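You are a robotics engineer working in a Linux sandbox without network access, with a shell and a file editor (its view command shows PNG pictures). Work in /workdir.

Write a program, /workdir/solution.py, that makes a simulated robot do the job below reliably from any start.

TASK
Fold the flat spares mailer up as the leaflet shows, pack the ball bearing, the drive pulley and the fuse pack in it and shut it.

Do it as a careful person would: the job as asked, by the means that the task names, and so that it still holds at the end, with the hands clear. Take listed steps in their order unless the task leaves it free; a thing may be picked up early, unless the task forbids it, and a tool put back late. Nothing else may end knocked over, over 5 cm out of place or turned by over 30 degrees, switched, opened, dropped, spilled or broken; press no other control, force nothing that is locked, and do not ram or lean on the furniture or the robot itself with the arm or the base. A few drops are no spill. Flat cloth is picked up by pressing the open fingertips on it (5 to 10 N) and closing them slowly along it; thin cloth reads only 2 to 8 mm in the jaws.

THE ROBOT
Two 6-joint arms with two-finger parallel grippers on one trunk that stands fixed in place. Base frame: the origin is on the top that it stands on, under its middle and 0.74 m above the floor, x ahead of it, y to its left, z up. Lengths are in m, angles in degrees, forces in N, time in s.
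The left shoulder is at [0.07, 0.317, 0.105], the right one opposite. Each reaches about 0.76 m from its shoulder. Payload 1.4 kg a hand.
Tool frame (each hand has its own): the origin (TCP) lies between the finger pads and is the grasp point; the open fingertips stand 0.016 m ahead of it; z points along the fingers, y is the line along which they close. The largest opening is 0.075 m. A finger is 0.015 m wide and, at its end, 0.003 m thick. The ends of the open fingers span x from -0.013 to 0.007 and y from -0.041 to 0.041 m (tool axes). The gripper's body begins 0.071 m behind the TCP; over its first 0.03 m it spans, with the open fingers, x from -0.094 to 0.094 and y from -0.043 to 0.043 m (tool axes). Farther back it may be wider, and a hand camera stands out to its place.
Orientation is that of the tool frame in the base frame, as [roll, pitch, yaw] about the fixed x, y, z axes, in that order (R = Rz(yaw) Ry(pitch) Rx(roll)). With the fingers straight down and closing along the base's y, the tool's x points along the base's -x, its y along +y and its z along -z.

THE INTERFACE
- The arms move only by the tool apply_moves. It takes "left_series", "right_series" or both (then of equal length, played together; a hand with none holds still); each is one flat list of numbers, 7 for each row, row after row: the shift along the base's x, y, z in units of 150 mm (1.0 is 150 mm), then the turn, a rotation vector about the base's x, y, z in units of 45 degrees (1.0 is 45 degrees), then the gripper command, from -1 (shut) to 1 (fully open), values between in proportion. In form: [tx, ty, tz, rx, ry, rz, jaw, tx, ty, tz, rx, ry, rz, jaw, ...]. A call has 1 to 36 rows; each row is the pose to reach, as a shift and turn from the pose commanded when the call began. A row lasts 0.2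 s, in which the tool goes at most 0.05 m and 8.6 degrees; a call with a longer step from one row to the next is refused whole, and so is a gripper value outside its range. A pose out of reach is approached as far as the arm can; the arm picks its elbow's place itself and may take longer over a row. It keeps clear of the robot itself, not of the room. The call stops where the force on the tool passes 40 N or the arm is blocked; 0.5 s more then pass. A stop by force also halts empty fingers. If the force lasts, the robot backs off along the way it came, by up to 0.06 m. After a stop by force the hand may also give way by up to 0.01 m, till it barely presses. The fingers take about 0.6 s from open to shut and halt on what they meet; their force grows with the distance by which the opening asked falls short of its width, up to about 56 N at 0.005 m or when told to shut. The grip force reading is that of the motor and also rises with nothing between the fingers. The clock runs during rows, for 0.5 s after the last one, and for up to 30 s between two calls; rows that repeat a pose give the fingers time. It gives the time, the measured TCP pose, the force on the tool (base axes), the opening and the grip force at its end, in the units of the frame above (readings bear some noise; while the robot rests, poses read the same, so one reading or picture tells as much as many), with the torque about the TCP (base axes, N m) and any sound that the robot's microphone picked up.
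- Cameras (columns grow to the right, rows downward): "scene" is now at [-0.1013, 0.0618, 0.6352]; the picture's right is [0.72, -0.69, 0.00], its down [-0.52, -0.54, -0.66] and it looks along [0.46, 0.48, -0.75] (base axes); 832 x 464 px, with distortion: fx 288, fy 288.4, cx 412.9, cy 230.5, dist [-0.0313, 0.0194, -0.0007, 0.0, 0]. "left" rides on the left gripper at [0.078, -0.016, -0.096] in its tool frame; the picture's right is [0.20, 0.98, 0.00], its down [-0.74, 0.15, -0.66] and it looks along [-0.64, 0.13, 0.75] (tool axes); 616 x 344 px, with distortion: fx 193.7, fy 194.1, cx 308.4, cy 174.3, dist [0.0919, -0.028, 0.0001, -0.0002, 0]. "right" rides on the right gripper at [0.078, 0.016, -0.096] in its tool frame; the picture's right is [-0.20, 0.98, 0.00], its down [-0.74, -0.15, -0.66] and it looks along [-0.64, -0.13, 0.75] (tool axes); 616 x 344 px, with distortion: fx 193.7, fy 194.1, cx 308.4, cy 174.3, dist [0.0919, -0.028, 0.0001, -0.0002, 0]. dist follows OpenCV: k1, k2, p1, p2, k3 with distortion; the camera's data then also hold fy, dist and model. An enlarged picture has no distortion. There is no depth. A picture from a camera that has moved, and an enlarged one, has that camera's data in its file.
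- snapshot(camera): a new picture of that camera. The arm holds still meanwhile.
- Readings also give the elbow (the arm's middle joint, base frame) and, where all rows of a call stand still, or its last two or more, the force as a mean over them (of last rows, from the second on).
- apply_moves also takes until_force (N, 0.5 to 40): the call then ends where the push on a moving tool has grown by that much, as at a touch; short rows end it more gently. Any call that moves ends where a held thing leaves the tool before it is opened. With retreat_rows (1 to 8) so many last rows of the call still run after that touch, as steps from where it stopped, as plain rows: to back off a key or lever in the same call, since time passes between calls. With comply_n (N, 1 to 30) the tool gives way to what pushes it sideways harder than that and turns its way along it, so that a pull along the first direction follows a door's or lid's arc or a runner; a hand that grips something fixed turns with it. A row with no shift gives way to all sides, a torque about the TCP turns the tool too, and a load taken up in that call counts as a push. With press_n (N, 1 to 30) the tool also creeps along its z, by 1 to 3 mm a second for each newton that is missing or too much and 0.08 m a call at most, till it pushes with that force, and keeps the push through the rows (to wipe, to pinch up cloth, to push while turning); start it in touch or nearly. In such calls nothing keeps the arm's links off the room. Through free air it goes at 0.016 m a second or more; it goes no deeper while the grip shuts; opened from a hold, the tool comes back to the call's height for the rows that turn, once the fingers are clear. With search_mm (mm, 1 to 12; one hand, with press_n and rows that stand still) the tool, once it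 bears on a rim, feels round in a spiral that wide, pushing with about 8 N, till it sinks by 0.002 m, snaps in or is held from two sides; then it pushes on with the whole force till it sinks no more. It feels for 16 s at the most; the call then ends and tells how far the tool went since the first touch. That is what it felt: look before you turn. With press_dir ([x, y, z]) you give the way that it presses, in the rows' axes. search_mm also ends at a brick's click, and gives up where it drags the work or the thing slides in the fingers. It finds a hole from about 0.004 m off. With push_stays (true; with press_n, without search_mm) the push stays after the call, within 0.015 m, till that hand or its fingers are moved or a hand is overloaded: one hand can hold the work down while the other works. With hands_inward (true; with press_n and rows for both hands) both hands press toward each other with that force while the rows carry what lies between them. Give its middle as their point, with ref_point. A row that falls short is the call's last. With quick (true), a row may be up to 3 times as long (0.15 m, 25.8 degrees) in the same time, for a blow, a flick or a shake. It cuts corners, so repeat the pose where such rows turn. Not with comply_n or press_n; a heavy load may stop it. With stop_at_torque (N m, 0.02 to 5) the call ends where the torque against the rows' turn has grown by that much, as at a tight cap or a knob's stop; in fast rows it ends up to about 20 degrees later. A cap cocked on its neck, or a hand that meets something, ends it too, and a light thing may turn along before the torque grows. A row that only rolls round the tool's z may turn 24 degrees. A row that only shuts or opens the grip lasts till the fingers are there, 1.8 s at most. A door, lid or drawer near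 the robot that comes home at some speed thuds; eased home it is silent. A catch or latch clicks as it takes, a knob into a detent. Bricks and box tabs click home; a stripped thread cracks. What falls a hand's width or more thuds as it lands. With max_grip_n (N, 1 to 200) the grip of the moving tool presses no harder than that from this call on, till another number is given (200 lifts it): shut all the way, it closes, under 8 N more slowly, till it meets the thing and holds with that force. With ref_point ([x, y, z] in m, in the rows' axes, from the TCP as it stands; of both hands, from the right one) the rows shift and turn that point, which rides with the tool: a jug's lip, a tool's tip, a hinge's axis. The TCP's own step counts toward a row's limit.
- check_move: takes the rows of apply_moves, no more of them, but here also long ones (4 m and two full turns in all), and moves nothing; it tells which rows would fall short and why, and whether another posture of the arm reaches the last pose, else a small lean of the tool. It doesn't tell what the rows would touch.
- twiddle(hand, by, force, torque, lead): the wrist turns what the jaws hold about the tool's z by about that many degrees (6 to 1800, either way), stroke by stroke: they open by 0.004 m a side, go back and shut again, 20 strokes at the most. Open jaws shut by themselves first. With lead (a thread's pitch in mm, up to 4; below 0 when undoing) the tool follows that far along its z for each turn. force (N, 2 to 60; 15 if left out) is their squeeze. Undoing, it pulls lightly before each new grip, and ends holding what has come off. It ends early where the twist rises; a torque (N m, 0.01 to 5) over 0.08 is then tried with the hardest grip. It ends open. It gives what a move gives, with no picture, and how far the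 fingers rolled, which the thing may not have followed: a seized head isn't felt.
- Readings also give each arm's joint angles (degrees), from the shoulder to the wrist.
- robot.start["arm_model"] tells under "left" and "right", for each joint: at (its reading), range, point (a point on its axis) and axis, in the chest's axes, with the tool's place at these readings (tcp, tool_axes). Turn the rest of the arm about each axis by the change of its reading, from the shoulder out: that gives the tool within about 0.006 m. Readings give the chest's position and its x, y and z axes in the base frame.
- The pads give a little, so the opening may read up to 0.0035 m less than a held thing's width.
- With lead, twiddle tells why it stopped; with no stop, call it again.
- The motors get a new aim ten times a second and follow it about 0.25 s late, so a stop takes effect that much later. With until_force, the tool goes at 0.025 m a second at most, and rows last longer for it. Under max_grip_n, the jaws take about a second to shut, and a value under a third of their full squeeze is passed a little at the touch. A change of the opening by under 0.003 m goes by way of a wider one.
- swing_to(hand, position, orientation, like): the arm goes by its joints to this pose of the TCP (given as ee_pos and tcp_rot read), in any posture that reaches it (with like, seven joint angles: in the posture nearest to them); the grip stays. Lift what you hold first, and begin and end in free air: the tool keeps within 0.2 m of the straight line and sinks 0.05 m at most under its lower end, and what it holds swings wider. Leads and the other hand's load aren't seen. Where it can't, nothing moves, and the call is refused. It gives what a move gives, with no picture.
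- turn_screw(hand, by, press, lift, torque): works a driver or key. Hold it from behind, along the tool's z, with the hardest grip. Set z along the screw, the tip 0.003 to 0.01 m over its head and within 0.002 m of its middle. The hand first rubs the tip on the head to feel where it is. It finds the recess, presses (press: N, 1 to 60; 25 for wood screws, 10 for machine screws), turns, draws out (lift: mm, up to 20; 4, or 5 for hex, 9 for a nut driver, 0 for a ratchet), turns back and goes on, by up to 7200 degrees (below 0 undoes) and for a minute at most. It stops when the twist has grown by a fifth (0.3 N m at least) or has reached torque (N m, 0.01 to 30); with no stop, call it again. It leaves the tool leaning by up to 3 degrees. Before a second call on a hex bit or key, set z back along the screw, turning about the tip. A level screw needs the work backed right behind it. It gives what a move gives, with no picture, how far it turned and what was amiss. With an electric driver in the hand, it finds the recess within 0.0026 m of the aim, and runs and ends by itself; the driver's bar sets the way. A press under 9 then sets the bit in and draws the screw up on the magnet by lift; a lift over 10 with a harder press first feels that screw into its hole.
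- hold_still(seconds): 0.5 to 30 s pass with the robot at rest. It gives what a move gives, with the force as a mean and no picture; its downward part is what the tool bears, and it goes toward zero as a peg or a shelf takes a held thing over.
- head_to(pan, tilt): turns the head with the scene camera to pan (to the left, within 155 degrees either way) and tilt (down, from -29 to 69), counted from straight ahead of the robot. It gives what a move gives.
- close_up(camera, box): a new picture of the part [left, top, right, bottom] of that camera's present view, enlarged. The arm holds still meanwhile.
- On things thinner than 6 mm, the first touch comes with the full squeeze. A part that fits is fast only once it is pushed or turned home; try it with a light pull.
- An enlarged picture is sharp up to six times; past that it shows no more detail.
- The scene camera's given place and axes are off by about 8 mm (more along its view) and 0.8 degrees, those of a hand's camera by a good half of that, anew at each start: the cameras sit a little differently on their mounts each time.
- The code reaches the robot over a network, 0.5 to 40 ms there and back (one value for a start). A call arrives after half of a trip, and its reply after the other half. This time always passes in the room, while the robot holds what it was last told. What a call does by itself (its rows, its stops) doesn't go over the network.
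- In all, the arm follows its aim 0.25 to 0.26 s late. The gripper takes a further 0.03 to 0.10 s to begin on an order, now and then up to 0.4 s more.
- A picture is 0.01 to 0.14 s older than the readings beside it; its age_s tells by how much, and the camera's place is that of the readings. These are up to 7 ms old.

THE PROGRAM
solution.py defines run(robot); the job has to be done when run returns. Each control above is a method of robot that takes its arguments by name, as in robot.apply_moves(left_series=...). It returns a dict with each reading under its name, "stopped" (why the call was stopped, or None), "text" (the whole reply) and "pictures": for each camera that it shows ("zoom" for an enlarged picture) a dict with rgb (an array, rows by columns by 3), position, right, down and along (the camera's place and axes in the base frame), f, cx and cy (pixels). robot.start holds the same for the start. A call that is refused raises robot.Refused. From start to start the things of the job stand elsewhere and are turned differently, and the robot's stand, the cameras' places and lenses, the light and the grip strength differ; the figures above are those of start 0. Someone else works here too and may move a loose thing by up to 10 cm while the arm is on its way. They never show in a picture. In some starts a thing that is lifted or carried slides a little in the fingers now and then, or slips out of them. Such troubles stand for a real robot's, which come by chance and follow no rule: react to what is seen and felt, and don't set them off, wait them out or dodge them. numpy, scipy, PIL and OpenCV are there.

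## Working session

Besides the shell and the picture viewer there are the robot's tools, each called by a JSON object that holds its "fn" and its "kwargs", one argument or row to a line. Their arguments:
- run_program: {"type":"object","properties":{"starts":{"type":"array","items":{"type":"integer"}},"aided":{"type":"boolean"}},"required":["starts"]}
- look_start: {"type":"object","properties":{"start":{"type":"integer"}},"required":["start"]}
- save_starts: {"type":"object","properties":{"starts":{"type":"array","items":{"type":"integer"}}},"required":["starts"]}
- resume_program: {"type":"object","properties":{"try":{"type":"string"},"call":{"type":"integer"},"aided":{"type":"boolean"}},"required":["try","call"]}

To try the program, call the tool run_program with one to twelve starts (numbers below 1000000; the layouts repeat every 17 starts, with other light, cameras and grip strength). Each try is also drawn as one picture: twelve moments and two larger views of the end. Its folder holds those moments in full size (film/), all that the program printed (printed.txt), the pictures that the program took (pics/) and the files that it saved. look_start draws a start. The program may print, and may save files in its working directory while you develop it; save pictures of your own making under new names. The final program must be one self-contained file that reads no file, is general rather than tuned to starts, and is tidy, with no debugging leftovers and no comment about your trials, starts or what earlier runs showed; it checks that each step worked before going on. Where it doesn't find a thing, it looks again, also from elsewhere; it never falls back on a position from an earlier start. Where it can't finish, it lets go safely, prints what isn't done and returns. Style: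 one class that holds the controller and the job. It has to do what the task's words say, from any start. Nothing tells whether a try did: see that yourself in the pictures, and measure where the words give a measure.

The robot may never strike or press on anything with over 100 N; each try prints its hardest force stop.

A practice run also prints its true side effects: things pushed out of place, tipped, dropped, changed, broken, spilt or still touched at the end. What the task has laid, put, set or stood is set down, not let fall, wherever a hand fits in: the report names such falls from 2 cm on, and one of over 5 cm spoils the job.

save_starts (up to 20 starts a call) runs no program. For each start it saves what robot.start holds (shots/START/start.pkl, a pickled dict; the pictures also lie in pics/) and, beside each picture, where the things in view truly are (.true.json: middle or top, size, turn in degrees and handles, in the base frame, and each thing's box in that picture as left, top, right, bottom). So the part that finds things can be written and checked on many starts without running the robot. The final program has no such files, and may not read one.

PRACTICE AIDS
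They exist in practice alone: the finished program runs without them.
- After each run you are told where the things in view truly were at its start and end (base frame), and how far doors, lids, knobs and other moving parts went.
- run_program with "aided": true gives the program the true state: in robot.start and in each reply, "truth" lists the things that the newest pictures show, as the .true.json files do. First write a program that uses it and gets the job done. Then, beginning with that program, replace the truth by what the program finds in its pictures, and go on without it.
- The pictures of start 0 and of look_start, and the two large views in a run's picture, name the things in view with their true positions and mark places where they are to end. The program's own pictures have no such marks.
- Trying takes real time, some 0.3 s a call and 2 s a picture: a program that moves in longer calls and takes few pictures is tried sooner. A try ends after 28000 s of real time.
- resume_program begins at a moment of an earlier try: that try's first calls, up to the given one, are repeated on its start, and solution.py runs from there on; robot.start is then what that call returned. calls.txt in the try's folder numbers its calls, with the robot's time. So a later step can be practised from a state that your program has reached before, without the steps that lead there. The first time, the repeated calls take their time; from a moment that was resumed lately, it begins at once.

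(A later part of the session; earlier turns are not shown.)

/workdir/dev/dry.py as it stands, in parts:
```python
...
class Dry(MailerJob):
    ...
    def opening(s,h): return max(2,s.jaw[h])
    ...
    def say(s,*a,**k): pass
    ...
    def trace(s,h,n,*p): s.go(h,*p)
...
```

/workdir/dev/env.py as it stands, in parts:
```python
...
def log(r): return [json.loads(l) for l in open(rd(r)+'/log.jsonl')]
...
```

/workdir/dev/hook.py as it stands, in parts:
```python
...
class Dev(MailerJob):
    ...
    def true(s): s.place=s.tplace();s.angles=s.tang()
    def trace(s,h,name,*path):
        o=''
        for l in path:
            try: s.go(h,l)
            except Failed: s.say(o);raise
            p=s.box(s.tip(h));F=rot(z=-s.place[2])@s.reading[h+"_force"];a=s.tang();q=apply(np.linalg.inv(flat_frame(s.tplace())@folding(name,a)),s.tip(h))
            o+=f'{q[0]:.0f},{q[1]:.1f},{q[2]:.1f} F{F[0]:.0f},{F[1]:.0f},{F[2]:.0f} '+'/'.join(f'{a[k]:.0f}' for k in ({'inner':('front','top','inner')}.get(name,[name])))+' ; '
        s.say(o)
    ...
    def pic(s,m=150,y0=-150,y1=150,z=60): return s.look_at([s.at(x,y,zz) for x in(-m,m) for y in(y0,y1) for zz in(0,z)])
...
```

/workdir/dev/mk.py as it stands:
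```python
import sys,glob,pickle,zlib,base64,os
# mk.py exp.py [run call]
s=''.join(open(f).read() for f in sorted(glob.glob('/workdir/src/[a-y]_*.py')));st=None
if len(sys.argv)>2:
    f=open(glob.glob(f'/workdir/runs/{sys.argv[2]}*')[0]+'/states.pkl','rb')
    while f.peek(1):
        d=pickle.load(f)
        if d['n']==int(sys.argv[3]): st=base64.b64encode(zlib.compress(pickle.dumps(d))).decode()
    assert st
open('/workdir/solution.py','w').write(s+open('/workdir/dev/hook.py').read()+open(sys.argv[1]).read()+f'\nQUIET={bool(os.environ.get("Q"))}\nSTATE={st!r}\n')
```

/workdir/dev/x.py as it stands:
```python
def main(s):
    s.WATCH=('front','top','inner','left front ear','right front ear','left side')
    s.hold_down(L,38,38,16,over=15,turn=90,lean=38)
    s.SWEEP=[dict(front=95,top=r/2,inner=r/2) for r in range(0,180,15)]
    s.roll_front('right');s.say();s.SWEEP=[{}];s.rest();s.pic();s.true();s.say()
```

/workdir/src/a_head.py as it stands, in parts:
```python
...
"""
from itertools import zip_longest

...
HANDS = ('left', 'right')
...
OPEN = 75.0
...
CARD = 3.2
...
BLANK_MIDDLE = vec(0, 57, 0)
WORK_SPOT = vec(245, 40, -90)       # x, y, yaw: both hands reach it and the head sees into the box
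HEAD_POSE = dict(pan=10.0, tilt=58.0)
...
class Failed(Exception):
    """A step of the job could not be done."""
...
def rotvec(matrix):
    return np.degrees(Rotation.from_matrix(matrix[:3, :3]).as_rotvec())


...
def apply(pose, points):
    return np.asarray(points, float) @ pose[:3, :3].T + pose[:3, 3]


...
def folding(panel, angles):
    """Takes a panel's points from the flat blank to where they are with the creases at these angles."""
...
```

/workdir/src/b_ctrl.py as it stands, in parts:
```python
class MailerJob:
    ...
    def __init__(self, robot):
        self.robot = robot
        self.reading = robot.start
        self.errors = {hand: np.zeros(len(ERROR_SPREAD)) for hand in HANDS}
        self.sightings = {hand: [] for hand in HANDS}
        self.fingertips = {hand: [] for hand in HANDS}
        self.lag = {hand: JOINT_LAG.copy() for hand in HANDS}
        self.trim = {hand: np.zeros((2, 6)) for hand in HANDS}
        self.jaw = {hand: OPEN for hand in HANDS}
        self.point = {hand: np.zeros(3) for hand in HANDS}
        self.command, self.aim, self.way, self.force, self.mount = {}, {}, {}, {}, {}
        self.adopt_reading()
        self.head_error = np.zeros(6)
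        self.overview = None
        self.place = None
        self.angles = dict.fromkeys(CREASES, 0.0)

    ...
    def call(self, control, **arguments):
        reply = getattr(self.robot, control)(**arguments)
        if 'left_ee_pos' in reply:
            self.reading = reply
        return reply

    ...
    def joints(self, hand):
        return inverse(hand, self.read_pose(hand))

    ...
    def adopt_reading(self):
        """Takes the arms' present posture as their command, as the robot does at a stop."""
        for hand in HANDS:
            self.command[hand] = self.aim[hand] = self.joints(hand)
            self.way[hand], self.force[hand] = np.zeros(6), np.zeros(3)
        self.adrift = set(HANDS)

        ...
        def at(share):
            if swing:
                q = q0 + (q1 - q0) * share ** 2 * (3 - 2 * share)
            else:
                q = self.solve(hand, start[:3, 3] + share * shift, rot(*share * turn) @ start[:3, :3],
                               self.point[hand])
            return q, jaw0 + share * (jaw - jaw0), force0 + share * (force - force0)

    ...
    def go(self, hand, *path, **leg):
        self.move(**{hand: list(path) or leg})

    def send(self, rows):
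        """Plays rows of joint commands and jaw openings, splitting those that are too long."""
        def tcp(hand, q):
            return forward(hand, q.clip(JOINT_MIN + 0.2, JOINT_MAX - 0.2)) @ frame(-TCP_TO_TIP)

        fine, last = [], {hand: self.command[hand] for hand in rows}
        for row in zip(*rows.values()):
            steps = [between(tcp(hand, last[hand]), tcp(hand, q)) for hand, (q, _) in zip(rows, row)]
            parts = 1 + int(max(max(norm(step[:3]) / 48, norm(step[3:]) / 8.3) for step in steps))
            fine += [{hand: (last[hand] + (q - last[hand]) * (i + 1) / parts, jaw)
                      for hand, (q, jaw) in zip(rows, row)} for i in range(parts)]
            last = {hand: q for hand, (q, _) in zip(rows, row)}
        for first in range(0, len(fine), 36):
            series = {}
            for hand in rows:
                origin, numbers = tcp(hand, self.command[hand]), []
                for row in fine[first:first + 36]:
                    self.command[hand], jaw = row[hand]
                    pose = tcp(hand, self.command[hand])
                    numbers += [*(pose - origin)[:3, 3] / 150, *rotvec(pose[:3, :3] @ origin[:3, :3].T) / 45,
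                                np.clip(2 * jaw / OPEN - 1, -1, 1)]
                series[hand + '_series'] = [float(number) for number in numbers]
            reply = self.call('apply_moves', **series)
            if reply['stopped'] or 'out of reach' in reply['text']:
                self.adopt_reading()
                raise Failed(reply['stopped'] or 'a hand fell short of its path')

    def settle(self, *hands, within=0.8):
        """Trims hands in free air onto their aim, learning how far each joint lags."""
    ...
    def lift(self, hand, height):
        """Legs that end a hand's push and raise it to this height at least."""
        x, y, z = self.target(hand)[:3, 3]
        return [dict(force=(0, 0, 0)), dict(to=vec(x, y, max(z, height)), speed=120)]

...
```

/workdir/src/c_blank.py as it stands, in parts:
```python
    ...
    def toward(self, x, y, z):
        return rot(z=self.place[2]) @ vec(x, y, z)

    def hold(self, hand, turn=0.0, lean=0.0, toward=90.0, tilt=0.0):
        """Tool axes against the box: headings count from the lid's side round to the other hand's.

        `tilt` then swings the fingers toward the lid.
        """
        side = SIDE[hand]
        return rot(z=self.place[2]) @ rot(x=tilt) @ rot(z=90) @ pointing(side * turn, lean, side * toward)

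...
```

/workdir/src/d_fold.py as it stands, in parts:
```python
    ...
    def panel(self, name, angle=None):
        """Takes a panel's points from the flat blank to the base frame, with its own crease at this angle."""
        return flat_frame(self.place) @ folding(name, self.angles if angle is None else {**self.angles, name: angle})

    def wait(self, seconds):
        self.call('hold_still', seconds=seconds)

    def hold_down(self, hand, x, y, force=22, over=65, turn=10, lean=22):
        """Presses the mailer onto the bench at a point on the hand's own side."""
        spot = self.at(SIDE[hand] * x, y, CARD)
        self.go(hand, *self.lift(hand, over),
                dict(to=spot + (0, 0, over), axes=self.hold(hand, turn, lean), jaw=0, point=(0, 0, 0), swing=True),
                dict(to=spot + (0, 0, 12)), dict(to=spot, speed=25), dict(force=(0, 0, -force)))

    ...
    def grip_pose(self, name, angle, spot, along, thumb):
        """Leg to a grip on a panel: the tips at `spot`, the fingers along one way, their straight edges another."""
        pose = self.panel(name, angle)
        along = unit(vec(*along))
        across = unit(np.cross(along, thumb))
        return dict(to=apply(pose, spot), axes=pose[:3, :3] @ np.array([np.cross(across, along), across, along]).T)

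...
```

```bash
cd /workdir; cat dev/dry.py dev/clr.py dev/tr.py dev/env.py dev/sheet.py; ls runs | tail -30; ls runs/038_start4 | head -40; ls view | head -50
```

```text
# dry.py x.py run call : kinematic dry run with clearances
exec(open('/workdir/dev/env.py').read());exec(open('/workdir/dev/clr.py').read());W=dict;L='left'
class Dry(MailerJob):
    def __init__(s,st): s.trim={h:np.zeros((2,6)) for h in HANDS};s.__dict__.update(st);s.rows={h:[] for h in HANDS};s.t=0
    def call(s,c,**k): s.t+=k.get('seconds',0)
    def settle(s,*a,**k): s.t+=2
    def joints(s,h): return s.aim[h]
    def tip(s,h): return s.target(h)[:3,3]+.01
    def opening(s,h): return max(2,s.jaw[h])
    def lead(s,h):
        s.rows[h].append((s.aim[h],s.jaw[h]));return super().lead(h)
    def send(s,rows):
        n=max(map(len,s.rows.values()));s.t+=.2*n+.5
        w=clearance(s,[{h:s.rows[h][i] if s.rows[h] else (s.aim[h],s.jaw[h]) for h in HANDS} for i in list(range(0,n,2))+[n-1]])
        for h in rows:
            q=min((q for q,_ in rows[h]),key=joint_margin);s.command[h]=rows[h][-1][0]
            if joint_margin(q)<8: w[h+' q']=q.round()
        f=sys._getframe()
        while f.f_code.co_name in('send','move','go'): f=f.f_back
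        if w: print(f.f_code.co_name,str({h[0]:s.box(s.target(h)[:3,3]).round().tolist() for h in rows}).replace('.0','').replace(' ',''),*[f'{k}={v}' for k,v in w.items()])
        s.rows={h:[] for h in HANDS}
    def box(s,p): return apply(np.linalg.inv(flat_frame(s.place)),p)
    def say(s,*a,**k): pass
    note=pic=true=tie=track=say
    def trace(s,h,n,*p): s.go(h,*p)
exec(open(sys.argv[1]).read());s=Dry(states(sys.argv[2])[int(sys.argv[3])])
if len(sys.argv)>4: s.place=vec(*eval(sys.argv[4]))
main(s);print('dry time',round(s.t))

from scipy.spatial import cKDTree
def _grid(x,y,z,n=8):
    g=np.stack(np.meshgrid(*[np.linspace(a,b,max(2,int(abs(b-a)/n)+1)) for a,b in(x,y,z)]),-1).reshape(-1,3)
    return g[np.isin(g[:,0],x)|np.isin(g[:,1],y)|np.isin(g[:,2],z)]
_SPH=unit(np.random.RandomState(0).randn(150,3))
_FING=np.array([(x,y,-d) for d in np.arange(0,88,3.) for x in np.linspace(-4-min(d,75),6,int(min(d,75)/4)+3) for y in(0,2+.29*d)])
def cloud(j,h,q,jaw):
    e=j.errors[h];pv,sp,P=arm_chain(h,q+e[:6]);B=base_shift(h,e);cy=16*SIDE[h]
    c={'f+':_FING+(0,jaw/2,0),'f-':_FING*(1,-1,1)-(0,jaw/2,0),'body':np.vstack([_grid((-94,6),(-52,52),(-117,-87)),_grid((-80,-8),(-36,36),(-160,-117))]),
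       'cam':np.vstack([_grid((64,94),(cy-14,cy+14),(-128,-96)),*[vec(78,cy,-122)*(1-t)+vec(-10,cy,-150)*t+8*_SPH[:12] for t in np.linspace(0,1,12)]])}
    c={k:apply(B@P,v) for k,v in c.items()}
    c['arm']=apply(B,np.vstack([pv[4]+35*_SPH,pv[4]+60*sp[4]+36*_SPH,pv[3]+42*_SPH,*[pv[3]+(pv[2]-pv[3])*t+38*_SPH[:50] for t in np.linspace(0,1,8)]]))
    c['own']=apply(B,np.vstack([*[pv[1]+(pv[2]-pv[1])*t+45*_SPH[:80] for t in np.linspace(0,1,8)],*[pv[0]-(0,0,z)+45*_SPH for z in(0,30,60)]]))
    return c
def _fill(p):
    p=np.array(p,np.float32);g=np.stack(np.meshgrid(*[np.arange(a,b,4.) for a,b in zip(p.min(0),p.max(0))]),-1).reshape(-1,2)
    g=np.vstack([g[[cv2.pointPolygonTest(p,tuple(map(float,x)),False)>=0 for x in g]],along_polygon(p,3)[0]]);return np.c_[g,np.full(len(g),1.6)]
_PAN={k:_fill(p) for k,p in PANELS.items() if k!='base'}
def clearance(j,rows,lim=18):
    worst={};TP={k:cKDTree(np.vstack([apply(flat_frame(j.place)@folding(k,{**j.angles,**a}),p) for a in getattr(j,'SWEEP',[{}])])) for k,p in _PAN.items()}
    def put(k,d):
        if d<worst.get(k,lim): worst[k]=round(float(d))
    for row in rows:
        c={h:cloud(j,h,*row[h]) for h in HANDS}
        for a,A in c['left'].items():
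            t=cKDTree(A)
            for b,Bb in c['right'].items(): put(f'L{a}-R{b}',t.query(Bb,distance_upper_bound=lim)[0].min())
        for h in HANDS:
            t=cKDTree(c[h]['own'])
            for a in('body','cam','arm','f+','f-'):
                if a[0]!='f': put(f'{h[0]}{a}-bench',c[h][a][:,2].min()+8)
                if a!='arm': put(f'{h[0]}{a}-own',t.query(c[h][a],distance_upper_bound=lim)[0].min())
                for k,tp in TP.items():
                    d=tp.query(c[h][a],distance_upper_bound=8)[0].min()
                    if d<(3 if a[0]=='f' else 8): put(f'{h[0]}{a[0]}:'+''.join(w[0] for w in k.split()) if ' ' in k else f'{h[0]}{a[0]}:{k}',d)
                put(f'{h[0]}{a}-mast',norm(c[h][a][:,:2]).min()-40)
    return worst
exec(open('/workdir/dev/env.py').read())
# tr.py run from to : per call forces and tips
r=sys.argv[1];st=states(r);j=job(st[min(st,key=lambda n:abs(n-int(sys.argv[3])))])
for l in log(r):
    if int(sys.argv[2])<=l['n']<=int(sys.argv[3]) and 'left_force' in l['r']:
        m=l['T'].get('flat spares mailer',{})
        j.reading=l['r']
        for k in('aim','command','way','force'): setattr(j,k,{h:vec(*v) for h,v in l[k].items()})
        B=lambda p:apply(np.linalg.inv(flat_frame(j.place)),p)
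        print(l['n'],l['r']['clock'],*[f"{h[0]} aim{B(j.target(h)[:3,3])} tip{B(j.tip(h))} F{np.round(rot(z=-j.place[2])@l['r'][h+'_force']).astype(int)} q{j.joints(h).round().astype(int)} c{j.command[h].round().astype(int)}" for h in (sys.argv[4:] or HANDS)])
import pickle,json,time,sys,glob
exec(''.join(open(f).read() for f in sorted(glob.glob('/workdir/src/[a-y]_*.py'))))
np.set_printoptions(precision=1,suppress=True,linewidth=200)
def rd(r): return glob.glob(f'/workdir/runs/{r}*')[0]
def log(r): return [json.loads(l) for l in open(rd(r)+'/log.jsonl')]
def job(state):
    j=MailerJob.__new__(MailerJob);j.__dict__.update(state);j.say=j.note=lambda *a,**k:print(*a);return j
def view(r,n):
    v=pickle.load(open(rd(r)+f'/v{n:03d}.pkl','rb'));v['rgb']=cv2.imread(rd(r)+f'/v{n:03d}.png')[...,::-1].astype(np.float32);return v,job(v['state'])
def states(r):
    f=open(rd(r)+'/states.pkl','rb');o={}
    while f.peek(1): d=pickle.load(f);o[d['n']]=d
    return o
import sys
from PIL import Image, ImageDraw
def sheet(files,out,cols=3,w=640):
    ims=[Image.open(f).convert('RGB') for f in files]
    h=int(w*ims[0].height/ims[0].width)
    rows=(len(ims)+cols-1)//cols
    S=Image.new('RGB',(cols*w,rows*h))
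    for i,(im,f) in enumerate(zip(ims,files)):
        im=im.resize((w,h),Image.LANCZOS); ImageDraw.Draw(im).text((3,3),f[-32:],fill=(255,0,0))
        S.paste(im,((i%cols)*w,(i//cols)*h))
    S.save(out)
if __name__=='__main__':
    sheet(sys.argv[4:],sys.argv[1],int(sys.argv[2]),int(sys.argv[3]))
013_start2
014_start2
015_start2
016_start2
016_start9
017_start4
018_start4
019_start4
020_start4
021_start4
022_start4
023_start4
024_start4
025_start4
026_start4
027_start4
028_start4
029_start4
030_start4
031_start4
032_start4
033_start4
034_start4
035_start4
036_start4
037_start4
038_start4
039_start4
040_start4
041_start4
calls.txt
film
film.png
log.jsonl
pics
printed.txt
say.txt
solution.py
states.pkl
v194.pkl
v194.png
a.png
b.png
blank.png
```

View /workdir/runs/038_start4/v194.png

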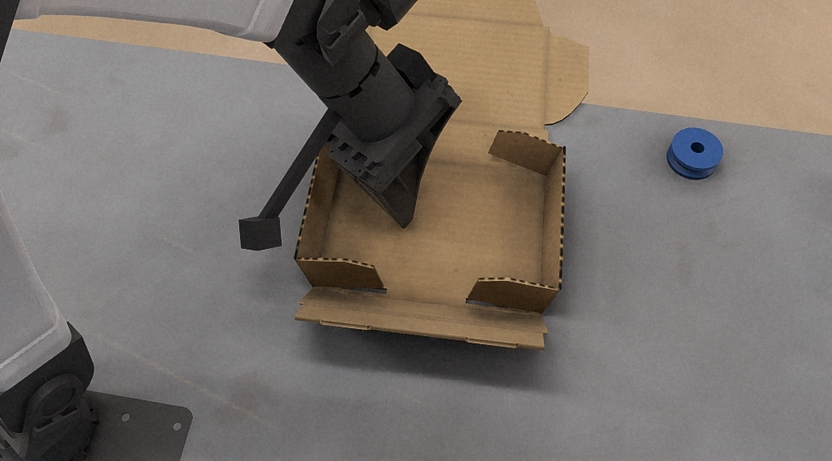

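```bash
cd /workdir; sed -i 's/^WORK_SPOT = vec(245, 40, -90)/WORK_SPOT = vec(265, 40, -90)/' src/a_head.py
cat > dev/x.py <<'E'
def main(s):
    h='right';side=1
    s.WATCH=('front','top','inner','left front ear','right front ear','left side')
    s.true()
    s.hold_down(L,38,38,16,over=15,turn=90,lean=38)
    def grip(wall,roll,depth=26,f=0):
        s.angles.update(front=wall,top=min(12,roll/2))
        g=s.grip_pose('inner',roll-s.angles['top'],(side*52,-168.4+depth,CARD/2),(-0.55*side,1,0),(side,0,0))
        return dict(g,force=-f*s.panel('front')[:3,2])
    w=s.angles['front']
    s.go(h,**grip(w,0,-20),jaw=45,point=(0,0,0),swing=True)
    s.go(h,grip(w,0),dict(jaw=0,rows=5));s.say('pinched',h=h)
    s.trace(h,'inner',*[grip(w+(35-w)*r/100,r,f=min(5,r/4)) for r in range(20,101,20)])
    s.wait(5);s.say('over',h=h);s.pic()
    s.go(h,grip(40,75,f=2),grip(45,52),dict(jaw=25,rows=3),grip(45,52,-25));s.say('free',h=h)
E
python3 dev/dry.py dev/x.py 038 194 && python3 dev/mk.py dev/x.py 038 194
```

```text
main {'r':[52,-142,96]} rbody-mast=-38 rarm-mast=-38 rf+-mast=-26
main {'r':[52,-114,59]} rbody-mast=-36 rarm-mast=-36 rf+-mast=-19 rf:inner=1
trace {'r':[52,-100,47]} rbody-mast=-11 rarm-mast=-15
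main {'r':[52,-98,110]} rf:inner=2
dry time 24
```

```bash
cd /workdir; cat runs/038_start4/say.txt | cut -c1-420; tail -3 runs/038_start4/calls.txt | cut -c1-200
```

```text
[178] lifted l:[-94.4 -5.6 57.5] F[-2 -7 -2] o2 r:[106.5 -144.2 4.] F[2 2 4] o72 | 287,42,25,-88,7 ls=75
[180] down l:[-103.5 -8.1 72.8] F[1 -1 -3] o25 r:[65.9 -144.4 1.7] F[6 0 -2] o75 | 279,47,13,-87,4 fw=2 ls=78 wt=1
[190] 72,-136.1,-18.1 F8,-2,-4 13/6/5 ; 72,-133.0,-16.9 F6,-5,-6 25/7/5 ; 72,-130.8,-15.4 F5,-5,-5 38/6/4 ; 70,-131.5,-13.1 F5,-6,-5 52/6/4 ; 65,-134.8,-10.5 F4,-6,-4 65/5/4 ; 62,-138.9,-7.3 F3,-7,-4 75/5/4 ; 62,-140.6,-6.0 F3,-7,-3 82/5/4 ; 62,-141.3,-5.5 F2,-8,-4 91/5/4 ; 61,-142.1,-3.5 F1,-10,-4 93/6/4 ; | 278,47,2,-88,0 fw=93 iw=4 lfe=102 rfe=106 wt=6
[191] up r:[61.1 -68. 75.4] F[3 -9 -4] o75 | 279,47,2,-88,0
[192] | 279,47,2,-88,0 fw=90 lfe=91 rfe=91 wt=4
[194] | 279,47,2,-88,0 fw=52 iw=1 lfe=89 wt=1
[194] end t= 500.3 | 279,47,2,-88,0
192 494.0 s apply_moves
193 500.3 s apply_moves
194 500.3 s close_up
```

```bash
cd /workdir; cat > dev/x.py <<'E'
def main(s):
    h='right';side=1
    s.WATCH=('front','top','inner','left front ear','right front ear','left side')
    s.true()
    def grip(wall,roll,depth=26,f=0):
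        s.angles.update(front=wall,top=min(12,roll/2))
        g=s.grip_pose('inner',roll-s.angles['top'],(side*60,-168.4+depth,CARD/2),(-0.7*side,1,0),(side,0,0))
        return dict(g,force=-f*s.panel('front')[:3,2])
    s.go(h,dict(grip(85,0),point=(0,0,0),jaw=10),dict(jaw=0,rows=4));s.say('pinched',h=h)
    s.trace(h,'inner',*[grip(85-0.5*r,r,f=min(5,r/10)) for r in range(20,101,20)])
    s.wait(5);s.say('over',h=h);s.pic()
    s.go(h,grip(40,75,f=2),grip(45,52),dict(jaw=25,rows=3),grip(45,52,-15));s.say('free',h=h)
E
python3 dev/dry.py dev/x.py 038 191 && python3 dev/mk.py dev/x.py 038 191
```

```text
main {'r':[60,-76,75]} lc:inner=6 rf:inner=1
main {'r':[60,-100,100]} rf:inner=2
dry time 13
```

{"fn": "resume_program", "kwargs": {
  "try": "038_start4",
  "call": 191,
  "aided": true
}}

```text
start 4: the program ran to its end; ended at 508 s after 9 calls; force stops 0; side effects: kit box is still touched; picture: runs/042_start4/film.png
truly, at the start (base frame, m): flat spares mailer middle [0.258, 0.089, 0.002], turned -12.0 degrees; ball bearing middle [0.223, 0.487, 0.009], turned 112.0 degrees; flat spares mailer inside top [0.258, 0.09, 0.003], turned -12.0 degrees; drive pulley middle [0.384, -0.153, 0.009], turned -179.0 degrees; fuse pack middle [0.193, 0.609, 0.009], turned 1.0 degrees; flat spares mailer right lid wing middle [0.398, 0.248, 0.002], turned to 0.0 degrees (shut 90.0, open 0.0); flat spares mailer lid flap middle [0.312, 0.348, 0.002], turned to 0.0 degrees (shut 90.0, open 0.0); flat spares mailer lid middle [0.295, 0.266, 0.002], turned to -0.0 degrees (shut 90.0, open 0.0); flat spares mailer right back ear middle [0.39, 0.156, 0.002], turned to 0.0 degrees (shut 90.0, open 0.0); flat spares mailer back wall middle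 [0.277, 0.18, 0.002], turned to -0.0 degrees (shut 90.0, open 0.0); flat spares mailer left lid wing middle [0.193, 0.29, 0.002], turned to 0.0 degrees (shut 90.0, open 0.0); flat spares mailer right side middle [0.371, 0.065, 0.002], turned to 0.0 degrees (shut 90.0, open 0.0); flat spares mailer left back ear middle [0.164, 0.203, 0.002], turned to 0.0 degrees (shut 90.0, open 0.0); flat spares mailer right front ear middle [0.352, -0.028, 0.002], turned to -0.0 degrees (shut 90.0, open 0.0); flat spares mailer inner wall middle [0.228, -0.056, 0.002], turned to 0.0 degrees (shut 90.0, open 0.0); flat spares mailer left side middle [0.145, 0.112, 0.002], turned to 0.0 degrees (shut 90.0, open 0.0)
truly, at the end (base frame, m): flat spares mailer middle [0.279, 0.046, 0.002], turned -87.0 degrees; ball bearing middle [0.223, 0.487, 0.009], turned 112.0 degrees; flat spares mailer inside top [0.281, 0.046, 0.003], turned -87.0 degrees; drive pulley middle [0.39, -0.168, 0.009], turned -171.0 degrees; fuse pack middle [0.193, 0.609, 0.009], turned 1.0 degrees; flat spares mailer left side middle [0.275, 0.143, 0.025], turned to 76.7 degrees (shut 90.0, open 0.0); flat spares mailer left back ear middle [0.342, 0.12, 0.031], turned to 88.2 degrees (shut 90.0, open 0.0); flat spares mailer left front ear middle [0.21, 0.112, 0.032], turned to 89.3 degrees (shut 90.0, open 0.0); flat spares mailer inner wall middle [0.173, 0.042, 0.062], turned to 53.2 degrees (shut 90.0, open 0.0); flat spares mailer right front ear middle [0.216, -0.024, 0.031], turned to 90.1 degrees (shut 90.0, open 0.0); flat spares mailer front wall middle [0.192, 0.042, 0.018], turned to 42.7 degrees (shut 90.0, open 0.0); flat spares mailer back wall middle [0.372, 0.051, 0.002], turned to 0.1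 degrees (shut 90.0, open 0.0); flat spares mailer wall top middle [0.172, 0.042, 0.037], turned to 1.4 degrees (shut 90.0, open 0.0); flat spares mailer right back ear middle [0.354, -0.02, 0.03], turned to 77.6 degrees (shut 90.0, open 0.0); flat spares mailer right side middle [0.283, -0.05, 0.025], turned to 79.1 degrees (shut 90.0, open 0.0); flat spares mailer lid middle [0.46, 0.055, 0.002], turned to -0.1 degrees (shut 90.0, open 0.0)
truly, parts that move: flat spares mailer right lid wing turns from 90 (shut) to 0 (open) degrees: 0 at the start, 0 to 0.1 on the way, 0.1 at the end; flat spares mailer lid flap turns from 90 (shut) to 0 (open) degrees: 0 at the start, 0 to 0 on the way, 0 at the end; flat spares mailer lid turns from 90 (shut) to 0 (open) degrees: -0 at the start, -0.2 to -0 on the way, -0.1 at the end; flat spares mailer right back ear turns from 90 (shut) to 0 (open) degrees: 0 at the start, 0 to 77.6 on the way, 77.6 at the end; flat spares mailer back wall turns from 90 (shut) to 0 (open) degrees: -0 at the start, -0 to 0.4 on the way, 0.1 at the end; flat spares mailer left lid wing turns from 90 (shut) to 0 (open) degrees: 0 at the start, 0 to 0.3 on the way, 0.3 at the end; flat spares mailer right side turns from 90 (shut) to 0 (open) degrees: 0 at the start, 0 to 80.2 on the way, 79.1 at the end; flat spares mailer left back ear turns from 90 (shut) to 0 (open) degrees: 0 at the start, 0 to 88.3 on the way, 88.2 at the end
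[192] pinched r:[61.2 -79.8 72.6] F[-1 4 1] o2 | 279,46,2,-87,0 fw=80 iw=2 lfe=89 ls=77 rfe=90 rs=79 wt=3
[197] 60,-141.4,1.1 F1,-4,-1 76/9/9 ; 59,-141.2,0.9 F3,-2,0 66/14/24 ; 60,-141.4,1.2 F1,-4,0 52/14/49 ; 61,-142.2,1.9 F1,-4,0 41/13/71 ; 59,-142.5,1.0 F1,-6,1 31/11/93 ; | 279,46,2,-87,0 fw=31 iw=93 wt=11
[198] over r:[60.2 -101.3 44.9] F[1 -5 3] o2 | 279,46,2,-87,0 fw=32 wt=10
[200] free r:[56.7 -98.1 99.6] F[-1 -2 -4] o25 | 279,46,2,-87,0 fw=43 iw=53 wt=1
[200] end t= 508.2 | 279,46,2,-87,0
```

```bash
cd /workdir
python3 - <<'E'
import re
p='/workdir/dev/hook.py';s=open(p).read()
s=s.replace("for k in ({'inner':('front','top','inner')}.get(name,[name])))","for k in (s.WATCH or [name]))")
open(p,'w').write(s)
E
cat > dev/x.py <<'E'
def main(s):
    h='right';side=1;x=50
    s.WATCH=('front','top','inner','left front ear','right front ear','left side','right side')
    s.true()
    s.go(h,*s.lift(h,110),dict(to=s.at(x,-128,105),axes=s.hold(h,90,28),jaw=4,swing=True))
    s.hold_down(L,38,38,16,over=15,turn=90,lean=38)
    def sweep(front,top,inner,f,out):
        pose=folding('inner',dict(front=front,top=top,inner=inner))
        _,y,z=apply(pose,(x,-158,-1));a=min(y-5,-71-out)
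        return dict(to=s.at(x,(y-1+a)/2,z),jaw=y-1-a,speed=40,axes=s.hold(h,90,28),force=s.toward(*pose[:3,2])*f)
    s.SWEEP=[dict(front=88,top=r,inner=90) for r in range(0,90,15)]
    s.go(h,sweep(35,0,45,0,15))
    s.trace(h,'inner',*[sweep(*a) for a in [(50,2,58,1,15),(62,6,66,2,15),(72,9,76,3,15),(80,12,85,5,15),(85,16,90,7,15),(87,28,90,8,15),(88,40,90,8,12),(89,52,90,8,5),(90,65,90,5,0),(90,80,90,2,0)]])
    s.go(h,jaw=0,force=(0,0,0),rows=5);s.say('squeezed',h=h);s.pic();s.say()
E
python3 dev/dry.py dev/x.py 042 200 && python3 dev/mk.py dev/x.py 042 200
```

```text
trace {'r':[50,-63,18]} rf:inner=0 rf:front=0 rf:top=0 rf:rfe=1
main {'r':[50,-63,18]} rf:front=1 rf:top=0 rf:inner=0 rf:rfe=1
dry time 14
```

{"fn": "resume_program", "kwargs": {
  "try": "042_start4",
  "call": 200,
  "aided": true
}}

```text
start 4: the program ran to its end; ended at 529 s after 15 calls; force stops 0; side effects: kit box is still touched; kit box front is still touched; kit box inner is still touched; picture: runs/043_start4/film.png
truly, at the start (base frame, m): flat spares mailer middle [0.258, 0.089, 0.002], turned -12.0 degrees; ball bearing middle [0.223, 0.487, 0.009], turned 112.0 degrees; flat spares mailer inside top [0.258, 0.09, 0.003], turned -12.0 degrees; drive pulley middle [0.384, -0.153, 0.009], turned -179.0 degrees; fuse pack middle [0.193, 0.609, 0.009], turned 1.0 degrees; flat spares mailer right lid wing middle [0.398, 0.248, 0.002], turned to 0.0 degrees (shut 90.0, open 0.0); flat spares mailer lid flap middle [0.312, 0.348, 0.002], turned to 0.0 degrees (shut 90.0, open 0.0); flat spares mailer lid middle [0.295, 0.266, 0.002], turned to -0.0 degrees (shut 90.0, open 0.0); flat spares mailer right back ear middle [0.39, 0.156, 0.002], turned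 to 0.0 degrees (shut 90.0, open 0.0); flat spares mailer back wall middle [0.277, 0.18, 0.002], turned to -0.0 degrees (shut 90.0, open 0.0); flat spares mailer left lid wing middle [0.193, 0.29, 0.002], turned to 0.0 degrees (shut 90.0, open 0.0); flat spares mailer right side middle [0.371, 0.065, 0.002], turned to 0.0 degrees (shut 90.0, open 0.0); flat spares mailer left back ear middle [0.164, 0.203, 0.002], turned to 0.0 degrees (shut 90.0, open 0.0); flat spares mailer right front ear middle [0.352, -0.028, 0.002], turned to -0.0 degrees (shut 90.0, open 0.0); flat spares mailer inner wall middle [0.228, -0.056, 0.002], turned to 0.0 degrees (shut 90.0, open 0.0); flat spares mailer left side middle [0.145, 0.112, 0.002], turned to 0.0 degrees (shut 90.0, open 0.0)
truly, at the end (base frame, m): flat spares mailer middle [0.278, 0.046, 0.001], turned -88.0 degrees; ball bearing middle [0.223, 0.487, 0.009], turned 112.0 degrees; flat spares mailer inside top [0.28, 0.046, 0.003], turned -88.0 degrees; fuse pack middle [0.193, 0.609, 0.009], turned 1.0 degrees; flat spares mailer right front ear middle [0.215, -0.021, 0.028], turned to 90.1 degrees (shut 90.0, open 0.0); flat spares mailer left back ear middle [0.342, 0.116, 0.028], turned to 88.2 degrees (shut 90.0, open 0.0); flat spares mailer wall top middle [0.211, 0.044, 0.053], turned to 17.6 degrees (shut 90.0, open 0.0); flat spares mailer left side middle [0.275, 0.14, 0.026], turned to 84.6 degrees (shut 90.0, open 0.0); flat spares mailer inner wall middle [0.228, 0.044, 0.038], turned to 119.9 degrees (shut 90.0, open 0.0); flat spares mailer front wall middle [0.21, 0.044, 0.026], turned to 90.1 degrees (shut 90.0, open 0.0); flat spares mailer back wall middle [0.372, 0.05, 0.001], turned to 0.2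 degrees (shut 90.0, open 0.0); flat spares mailer right side middle [0.282, -0.047, 0.026], turned to 84.6 degrees (shut 90.0, open 0.0); flat spares mailer left front ear middle [0.21, 0.108, 0.028], turned to 90.1 degrees (shut 90.0, open 0.0); flat spares mailer right back ear middle [0.353, -0.018, 0.028], turned to 77.6 degrees (shut 90.0, open 0.0); flat spares mailer lid middle [0.46, 0.054, 0.002], turned to -0.1 degrees (shut 90.0, open 0.0); flat spares mailer left lid wing middle [0.458, 0.159, 0.002], turned to 0.3 degrees (shut 90.0, open 0.0)
truly, parts that move: flat spares mailer right lid wing turns from 90 (shut) to 0 (open) degrees: 0 at the start, 0 to 0 on the way, 0 at the end; flat spares mailer lid flap turns from 90 (shut) to 0 (open) degrees: 0 at the start, 0 to 0 on the way, 0 at the end; flat spares mailer lid turns from 90 (shut) to 0 (open) degrees: -0 at the start, -0.1 to -0 on the way, -0.1 at the end; flat spares mailer right back ear turns from 90 (shut) to 0 (open) degrees: 0 at the start, 0 to 77.6 on the way, 77.6 at the end; flat spares mailer back wall turns from 90 (shut) to 0 (open) degrees: -0 at the start, -0 to 0.2 on the way, 0.2 at the end; flat spares mailer left lid wing turns from 90 (shut) to 0 (open) degrees: 0 at the start, 0 to 0.3 on the way, 0.3 at the end; flat spares mailer right side turns from 90 (shut) to 0 (open) degrees: 0 at the start, 0 to 84.6 on the way, 84.6 at the end; flat spares mailer left back ear turns from 90 (shut) to 0 (open) degrees: 0 at the start, 0 to 88.3 on the way, 88.2 at the end
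[213] 49,-150.1,-7.1 F3,-6,-3 58/1/53/89/90/77/79 ; 50,-142.2,-9.5 F3,-5,-3 75/2/60/89/90/77/79 ; 49,-133.5,-9.4 F-1,-2,5 85/4/69/89/90/77/79 ; 48,-128.5,-4.6 F-2,-3,9 89/4/81/89/90/77/79 ; 48,-126.2,0.7 F-0,-1,13 91/7/88/93/93/79/79 ; 48,-126.6,3.1 F1,0,18 91/7/94/92/92/80/80 ; 48,-130.5,7.3 F1,1,17 91/12/102/91/91/81/81 ; 49,-136.3,6.5 F4,1,18 90/14/107/90/90/82/82 ; 49,-139.7,6.0 F4,2,18 90/14/110/90/90/83/83 ; 50,-137.5,7.3 F6,0,18 90/14/115/90/90/83/83 ; | 278,46,1,-88,0 fw=90 iw=115 lfe=90 ls=83 rs=83 wt=14
[214] squeezed r:[49.1 -64.1 42.7] F[8 -4 17] o16 | 278,46,1,-88,0 iw=120 ls=85 rs=85 wt=18
[215] | 278,46,1,-88,0
[215] end t= 528.8 | 278,46,1,-88,0
```

View /workdir/runs/043_start4/v215.png

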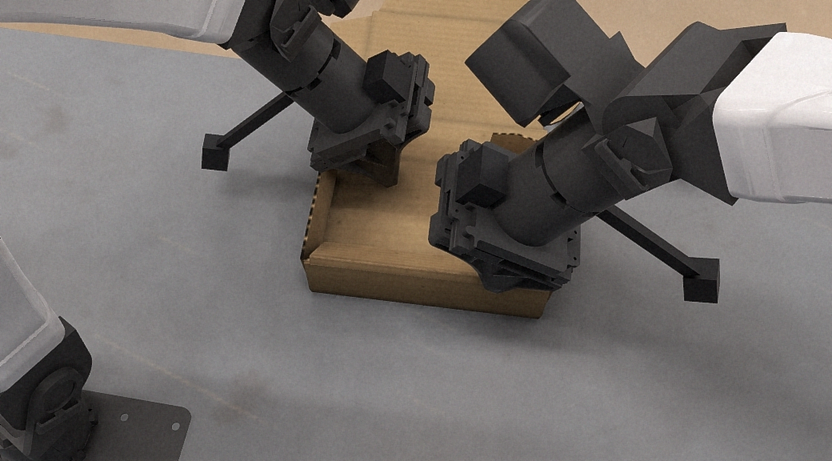

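```bash
cd /workdir; python3 dev/tr.py 043 203 214 right | cut -c1-90; python3 - <<'E'
exec(open('/workdir/dev/env.py').read())
print([(l['n'],round(l['r']['right_opening']*1e3),l['r']['right_grip_force']) for l in log('043') if 'right_opening' in l['r']])
E
```

```text
203 517.0 r aim[  50.  -125.5   66.1] tip[  53.7 -124.5   65. ] F[ 0 -1  3] q[ 67  -7 122 
204 518.3 r aim[ 50.  -97.9  76.6] tip[ 49.  -95.7  75.8] F[ 3 -6 -3] q[ 61  -4 118  43  1
205 519.4 r aim[ 50.  -79.7  76.6] tip[ 49.7 -77.6  75.1] F[ 3 -5 -3] q[ 58  -2 116  43  1
206 520.3 r aim[ 50.  -70.8  69.7] tip[ 49.3 -68.7  70. ] F[-1 -2  5] q[ 57  -1 115  42  1
207 521.3 r aim[ 50.  -65.2  60. ] tip[ 48.4 -66.   63.1] F[-2 -3  9] q[ 56   0 116  41  1
208 522.2 r aim[ 50.  -62.5  52.1] tip[ 48.6 -64.9  57. ] F[ 0 -1 13] q[ 56   1 117  40  1
209 523.1 r aim[ 50.  -61.9  43.6] tip[ 48.2 -65.   54.3] F[ 1  0 18] q[ 56   1 118  39  1
210 524.4 r aim[ 50.  -61.1  36. ] tip[ 48.3 -63.6  48.3] F[ 1  1 17] q[ 56   1 119  37  1
211 525.6 r aim[ 50.  -59.1  29. ] tip[ 48.8 -60.1  45.7] F[ 4  1 18] q[ 56   1 120  36  1
212 526.4 r aim[ 50.  -59.1  22.7] tip[ 48.7 -58.5  43.7] F[ 4  2 18] q[ 56   1 120  35  1
213 527.3 r aim[ 50.  -63.   17.7] tip[ 49.1 -61.6  43.1] F[ 6  0 18] q[ 57   0 121  34  1
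214 528.8 r aim[ 50.1 -63.   17.7] tip[ 49.1 -64.1  42.7] F[ 8 -4 17] q[ 57   0 121  34  1
[(201, 4, 0.0), (202, 4, 0.0), (203, 4, 0.1), (204, 4, 0.0), (205, 13, 0.1), (206, 30, 0.1), (207, 42, 0.1), (208, 48, 0.0), (209, 48, 0.0), (210, 44, 0.2), (211, 34, 1.1), (212, 26, 9.1), (213, 20, 51.5), (214, 16, 49.2)]
```

```bash
cd /workdir; python3 - <<'E'
p='/workdir/dev/hook.py';s=open(p).read()
s=s.replace("{q[2]:.1f} F{F[0]:.0f}","{q[2]:.1f} o{s.opening(h):.0f} g{s.reading[h+\"_grip_force\"]:.0f} F{F[0]:.0f}").replace("+' ; '","+' ;'+str(s.n)+' '")
open(p,'w').write(s)
E
cat > dev/x.py <<'E'
def main(s):
    h='right';side=1;x=50
    s.WATCH=('front','top','inner','right front ear','left side','right side')
    def g(j,z,f=0): return dict(to=s.at(x,-71+j/2,z),jaw=j,force=(0,0,-f),rows=3)
    s.trace(h,'base',g(26,28,4),g(36,19,4),g(38,15,4),g(30,12,4),g(22,12,2),g(14,12),g(0,12),dict(rows=5))
    s.go(h,dict(jaw=30,to=s.at(x,-62,12),rows=3),*s.lift(h,80));s.say('free');s.wait(3);s.say()
E
python3 dev/mk.py dev/x.py 043 215
```

```text
(no output)
```

{"fn": "resume_program", "kwargs": {
  "try": "043_start4",
  "call": 215,
  "aided": true
}}

```text
start 4: the program ran to its end; ended at 537 s after 6 calls; force stops 0; side effects: kit box is still touched; kit box front is still touched; kit box inner is still touched; picture: runs/044_start4/film.png
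truly, at the start (base frame, m): flat spares mailer middle [0.258, 0.089, 0.002], turned -12.0 degrees; ball bearing middle [0.223, 0.487, 0.009], turned 112.0 degrees; flat spares mailer inside top [0.258, 0.09, 0.003], turned -12.0 degrees; drive pulley middle [0.384, -0.153, 0.009], turned -179.0 degrees; fuse pack middle [0.193, 0.609, 0.009], turned 1.0 degrees; flat spares mailer right lid wing middle [0.398, 0.248, 0.002], turned to 0.0 degrees (shut 90.0, open 0.0); flat spares mailer lid flap middle [0.312, 0.348, 0.002], turned to 0.0 degrees (shut 90.0, open 0.0); flat spares mailer lid middle [0.295, 0.266, 0.002], turned to -0.0 degrees (shut 90.0, open 0.0); flat spares mailer right back ear middle [0.39, 0.156, 0.002], turned to 0.0 degrees (shut 90.0, open 0.0); flat spares mailer back wall middle [0.277, 0.18, 0.002], turned to -0.0 degrees (shut 90.0, open 0.0); flat spares mailer left lid wing middle [0.193, 0.29, 0.002], turned to 0.0 degrees (shut 90.0, open 0.0); flat spares mailer right side middle [0.371, 0.065, 0.002], turned to 0.0 degrees (shut 90.0, open 0.0); flat spares mailer left back ear middle [0.164, 0.203, 0.002], turned to 0.0 degrees (shut 90.0, open 0.0); flat spares mailer right front ear middle [0.352, -0.028, 0.002], turned to -0.0 degrees (shut 90.0, open 0.0); flat spares mailer inner wall middle [0.228, -0.056, 0.002], turned to 0.0 degrees (shut 90.0, open 0.0); flat spares mailer left side middle [0.145, 0.112, 0.002], turned to 0.0 degrees (shut 90.0, open 0.0)
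truly, at the end (base frame, m): flat spares mailer middle [0.279, 0.046, 0.002], turned -87.0 degrees; flat spares mailer inside top [0.281, 0.046, 0.003], turned -87.0 degrees; fuse pack middle [0.193, 0.609, 0.009], turned 1.0 degrees; flat spares mailer right front ear middle [0.217, -0.021, 0.027], turned to 89.9 degrees (shut 90.0, open 0.0); flat spares mailer left back ear middle [0.343, 0.115, 0.027], turned to 88.2 degrees (shut 90.0, open 0.0); flat spares mailer front wall middle [0.21, 0.043, 0.026], turned to 90.4 degrees (shut 90.0, open 0.0); flat spares mailer inner wall middle [0.219, 0.043, 0.03], turned to 120.6 degrees (shut 90.0, open 0.0); flat spares mailer left side middle [0.275, 0.138, 0.026], turned to 87.5 degrees (shut 90.0, open 0.0); flat spares mailer wall top middle [0.213, 0.043, 0.052], turned to 52.2 degrees (shut 90.0, open 0.0); flat spares mailer right side middle [0.284, -0.047, 0.026], turned to 87.5 degrees (shut 90.0, open 0.0); flat spares mailer back wall middle [0.372, 0.05, 0.002], turned to 0.1 degrees (shut 90.0, open 0.0); flat spares mailer left front ear middle [0.211, 0.106, 0.027], turned to 89.9 degrees (shut 90.0, open 0.0); flat spares mailer right back ear middle [0.354, -0.017, 0.027], turned to 77.6 degrees (shut 90.0, open 0.0); flat spares mailer lid middle [0.46, 0.054, 0.002], turned to -0.1 degrees (shut 90.0, open 0.0); flat spares mailer left lid wing middle [0.458, 0.159, 0.002], turned to 0.3 degrees (shut 90.0, open 0.0); flat spares mailer right lid wing middle [0.468, -0.05, 0.002], turned to 0.2 degrees (shut 90.0, open 0.0)
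truly, parts that move: flat spares mailer right lid wing turns from 90 (shut) to 0 (open) degrees: 0 at the start, 0 to 0.2 on the way, 0.2 at the end; flat spares mailer lid flap turns from 90 (shut) to 0 (open) degrees: 0 at the start, 0 to 0 on the way, 0 at the end; flat spares mailer lid turns from 90 (shut) to 0 (open) degrees: -0 at the start, -0.1 to -0 on the way, -0.1 at the end; flat spares mailer right back ear turns from 90 (shut) to 0 (open) degrees: 0 at the start, 0 to 77.6 on the way, 77.6 at the end; flat spares mailer back wall turns from 90 (shut) to 0 (open) degrees: -0 at the start, -0 to 0.2 on the way, 0.1 at the end; flat spares mailer left lid wing turns from 90 (shut) to 0 (open) degrees: 0 at the start, 0 to 0.3 on the way, 0.3 at the end; flat spares mailer right side turns from 90 (shut) to 0 (open) degrees: 0 at the start, 0 to 87.5 on the way, 87.5 at the end; flat spares mailer left back ear turns from 90 (shut) to 0 (open) degrees: 0 at the start, 0 to 88.2 on the way, 88.2 at the end
  >>221 stopped in row 3 (right hand): the held thing left the tool; the commanded pose is now the measured one
[221] 45,-57.5,36.6 o27 g7 F2,-7,0 90/14/121/90/85/85 ;216 47,-53.2,25.9 o36 g1 F1,-2,10 90/15/121/90/85/85 ;217 48,-51.8,15.0 o38 g5 F-1,-2,6 90/11/124/90/85/85 ;218 49,-54.1,9.0 o31 g17 F-3,5,1 90/20/127/90/86/86 ;219 49,-58.7,6.2 o23 g10 F-4,4,-1 90/36/124/90/87/87 ;220 | 279,46,2,-87,0 iw=121 ls=88 rs=88 wt=52
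[221] FAILED stopped in row 3 (right hand): the held thing left the tool; the commanded pose is now the measured one l:[-38.2 37.8 7.] F[-1 1 5] o0 r:[49.5 -64. 6.2] F[1 -1 0] o14 | 279,46,2,-87,0
FAILED 221 stopped in row 3 (right hand): the held thing left the tool; the commanded pose is now the measured 
[221] end t= 537.2 | 279,46,2,-87,0
```

```bash
cd /workdir; python3 - <<'E'
p='/workdir/src/b_ctrl.py';s=open(p).read()
a=s.index("        for first in range(0, len(fine), 36):");b=s.index("    def settle(")
s=s[:a]+'''        while fine:
            series, batch = {}, fine[:36]
            for hand in batch[0]:
                origin, numbers = tcp(hand, self.command[hand]), []
                for row in batch:
                    self.command[hand], jaw = row[hand]
                    pose = tcp(hand, self.command[hand])
                    numbers += [*(pose - origin)[:3, 3] / 150, *rotvec(pose[:3, :3] @ origin[:3, :3].T) / 45,
                                np.clip(2 * jaw / OPEN - 1, -1, 1)]
                series[hand + '_series'] = [float(number) for number in numbers]
            reply = self.call('apply_moves', **series)
            gave_way = re.search(r'row (\\d+).*held thing left', reply['stopped'] or '')
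            if gave_way and not self.carrying:
                # Card that yields between the fingers ends a call too: take up the rows again.
                standing = {hand: (self.command[hand], self.jaw[hand]) for hand in HANDS}
                self.command, self.adrift = {hand: self.joints(hand) for hand in HANDS}, set(HANDS)
                return self.send({hand: [row.get(hand, standing[hand]) for row in fine[int(gave_way[1]) - 1:]]
                                  for hand in HANDS})
            if reply['stopped'] or 'out of reach' in reply['text']:
                self.adopt_reading()
                raise Failed(reply['stopped'] or 'a hand fell short of its path')
            fine = fine[36:]

'''+s[b:]
s=s.replace("        self.overview = None\n","        self.overview = None\n        self.carrying = False\n")
open(p,'w').write(s)
p='/workdir/src/a_head.py';s=open(p).read()
s=s.replace("from itertools","import re\nfrom itertools")
open(p,'w').write(s)
E
python3 - <<'E'
exec(open('/workdir/dev/env.py').read())
print(log('044')[-1]['r']['stopped'])
E
cat > dev/x.py <<'E'
def main(s):
    h='right';side=1;x=50
    s.WATCH=('front','top','inner','right front ear','left side','right side')
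    def g(j,z,f=0): return dict(to=s.at(x,-65.7,z),jaw=j,force=(0,0,-f),rows=3)
    s.trace(h,'base',g(0,8),dict(rows=5),g(16,8),g(16,30),g(0,30),dict(rows=5),g(16,30),g(24,30),g(40,30),g(40,70),g(0,70))
    s.say('free');s.wait(3);s.say()
E
python3 dev/mk.py dev/x.py 044 221
```

```text
stopped in row 3 (right hand): the held thing left the tool; the commanded pose is now the measured one
```

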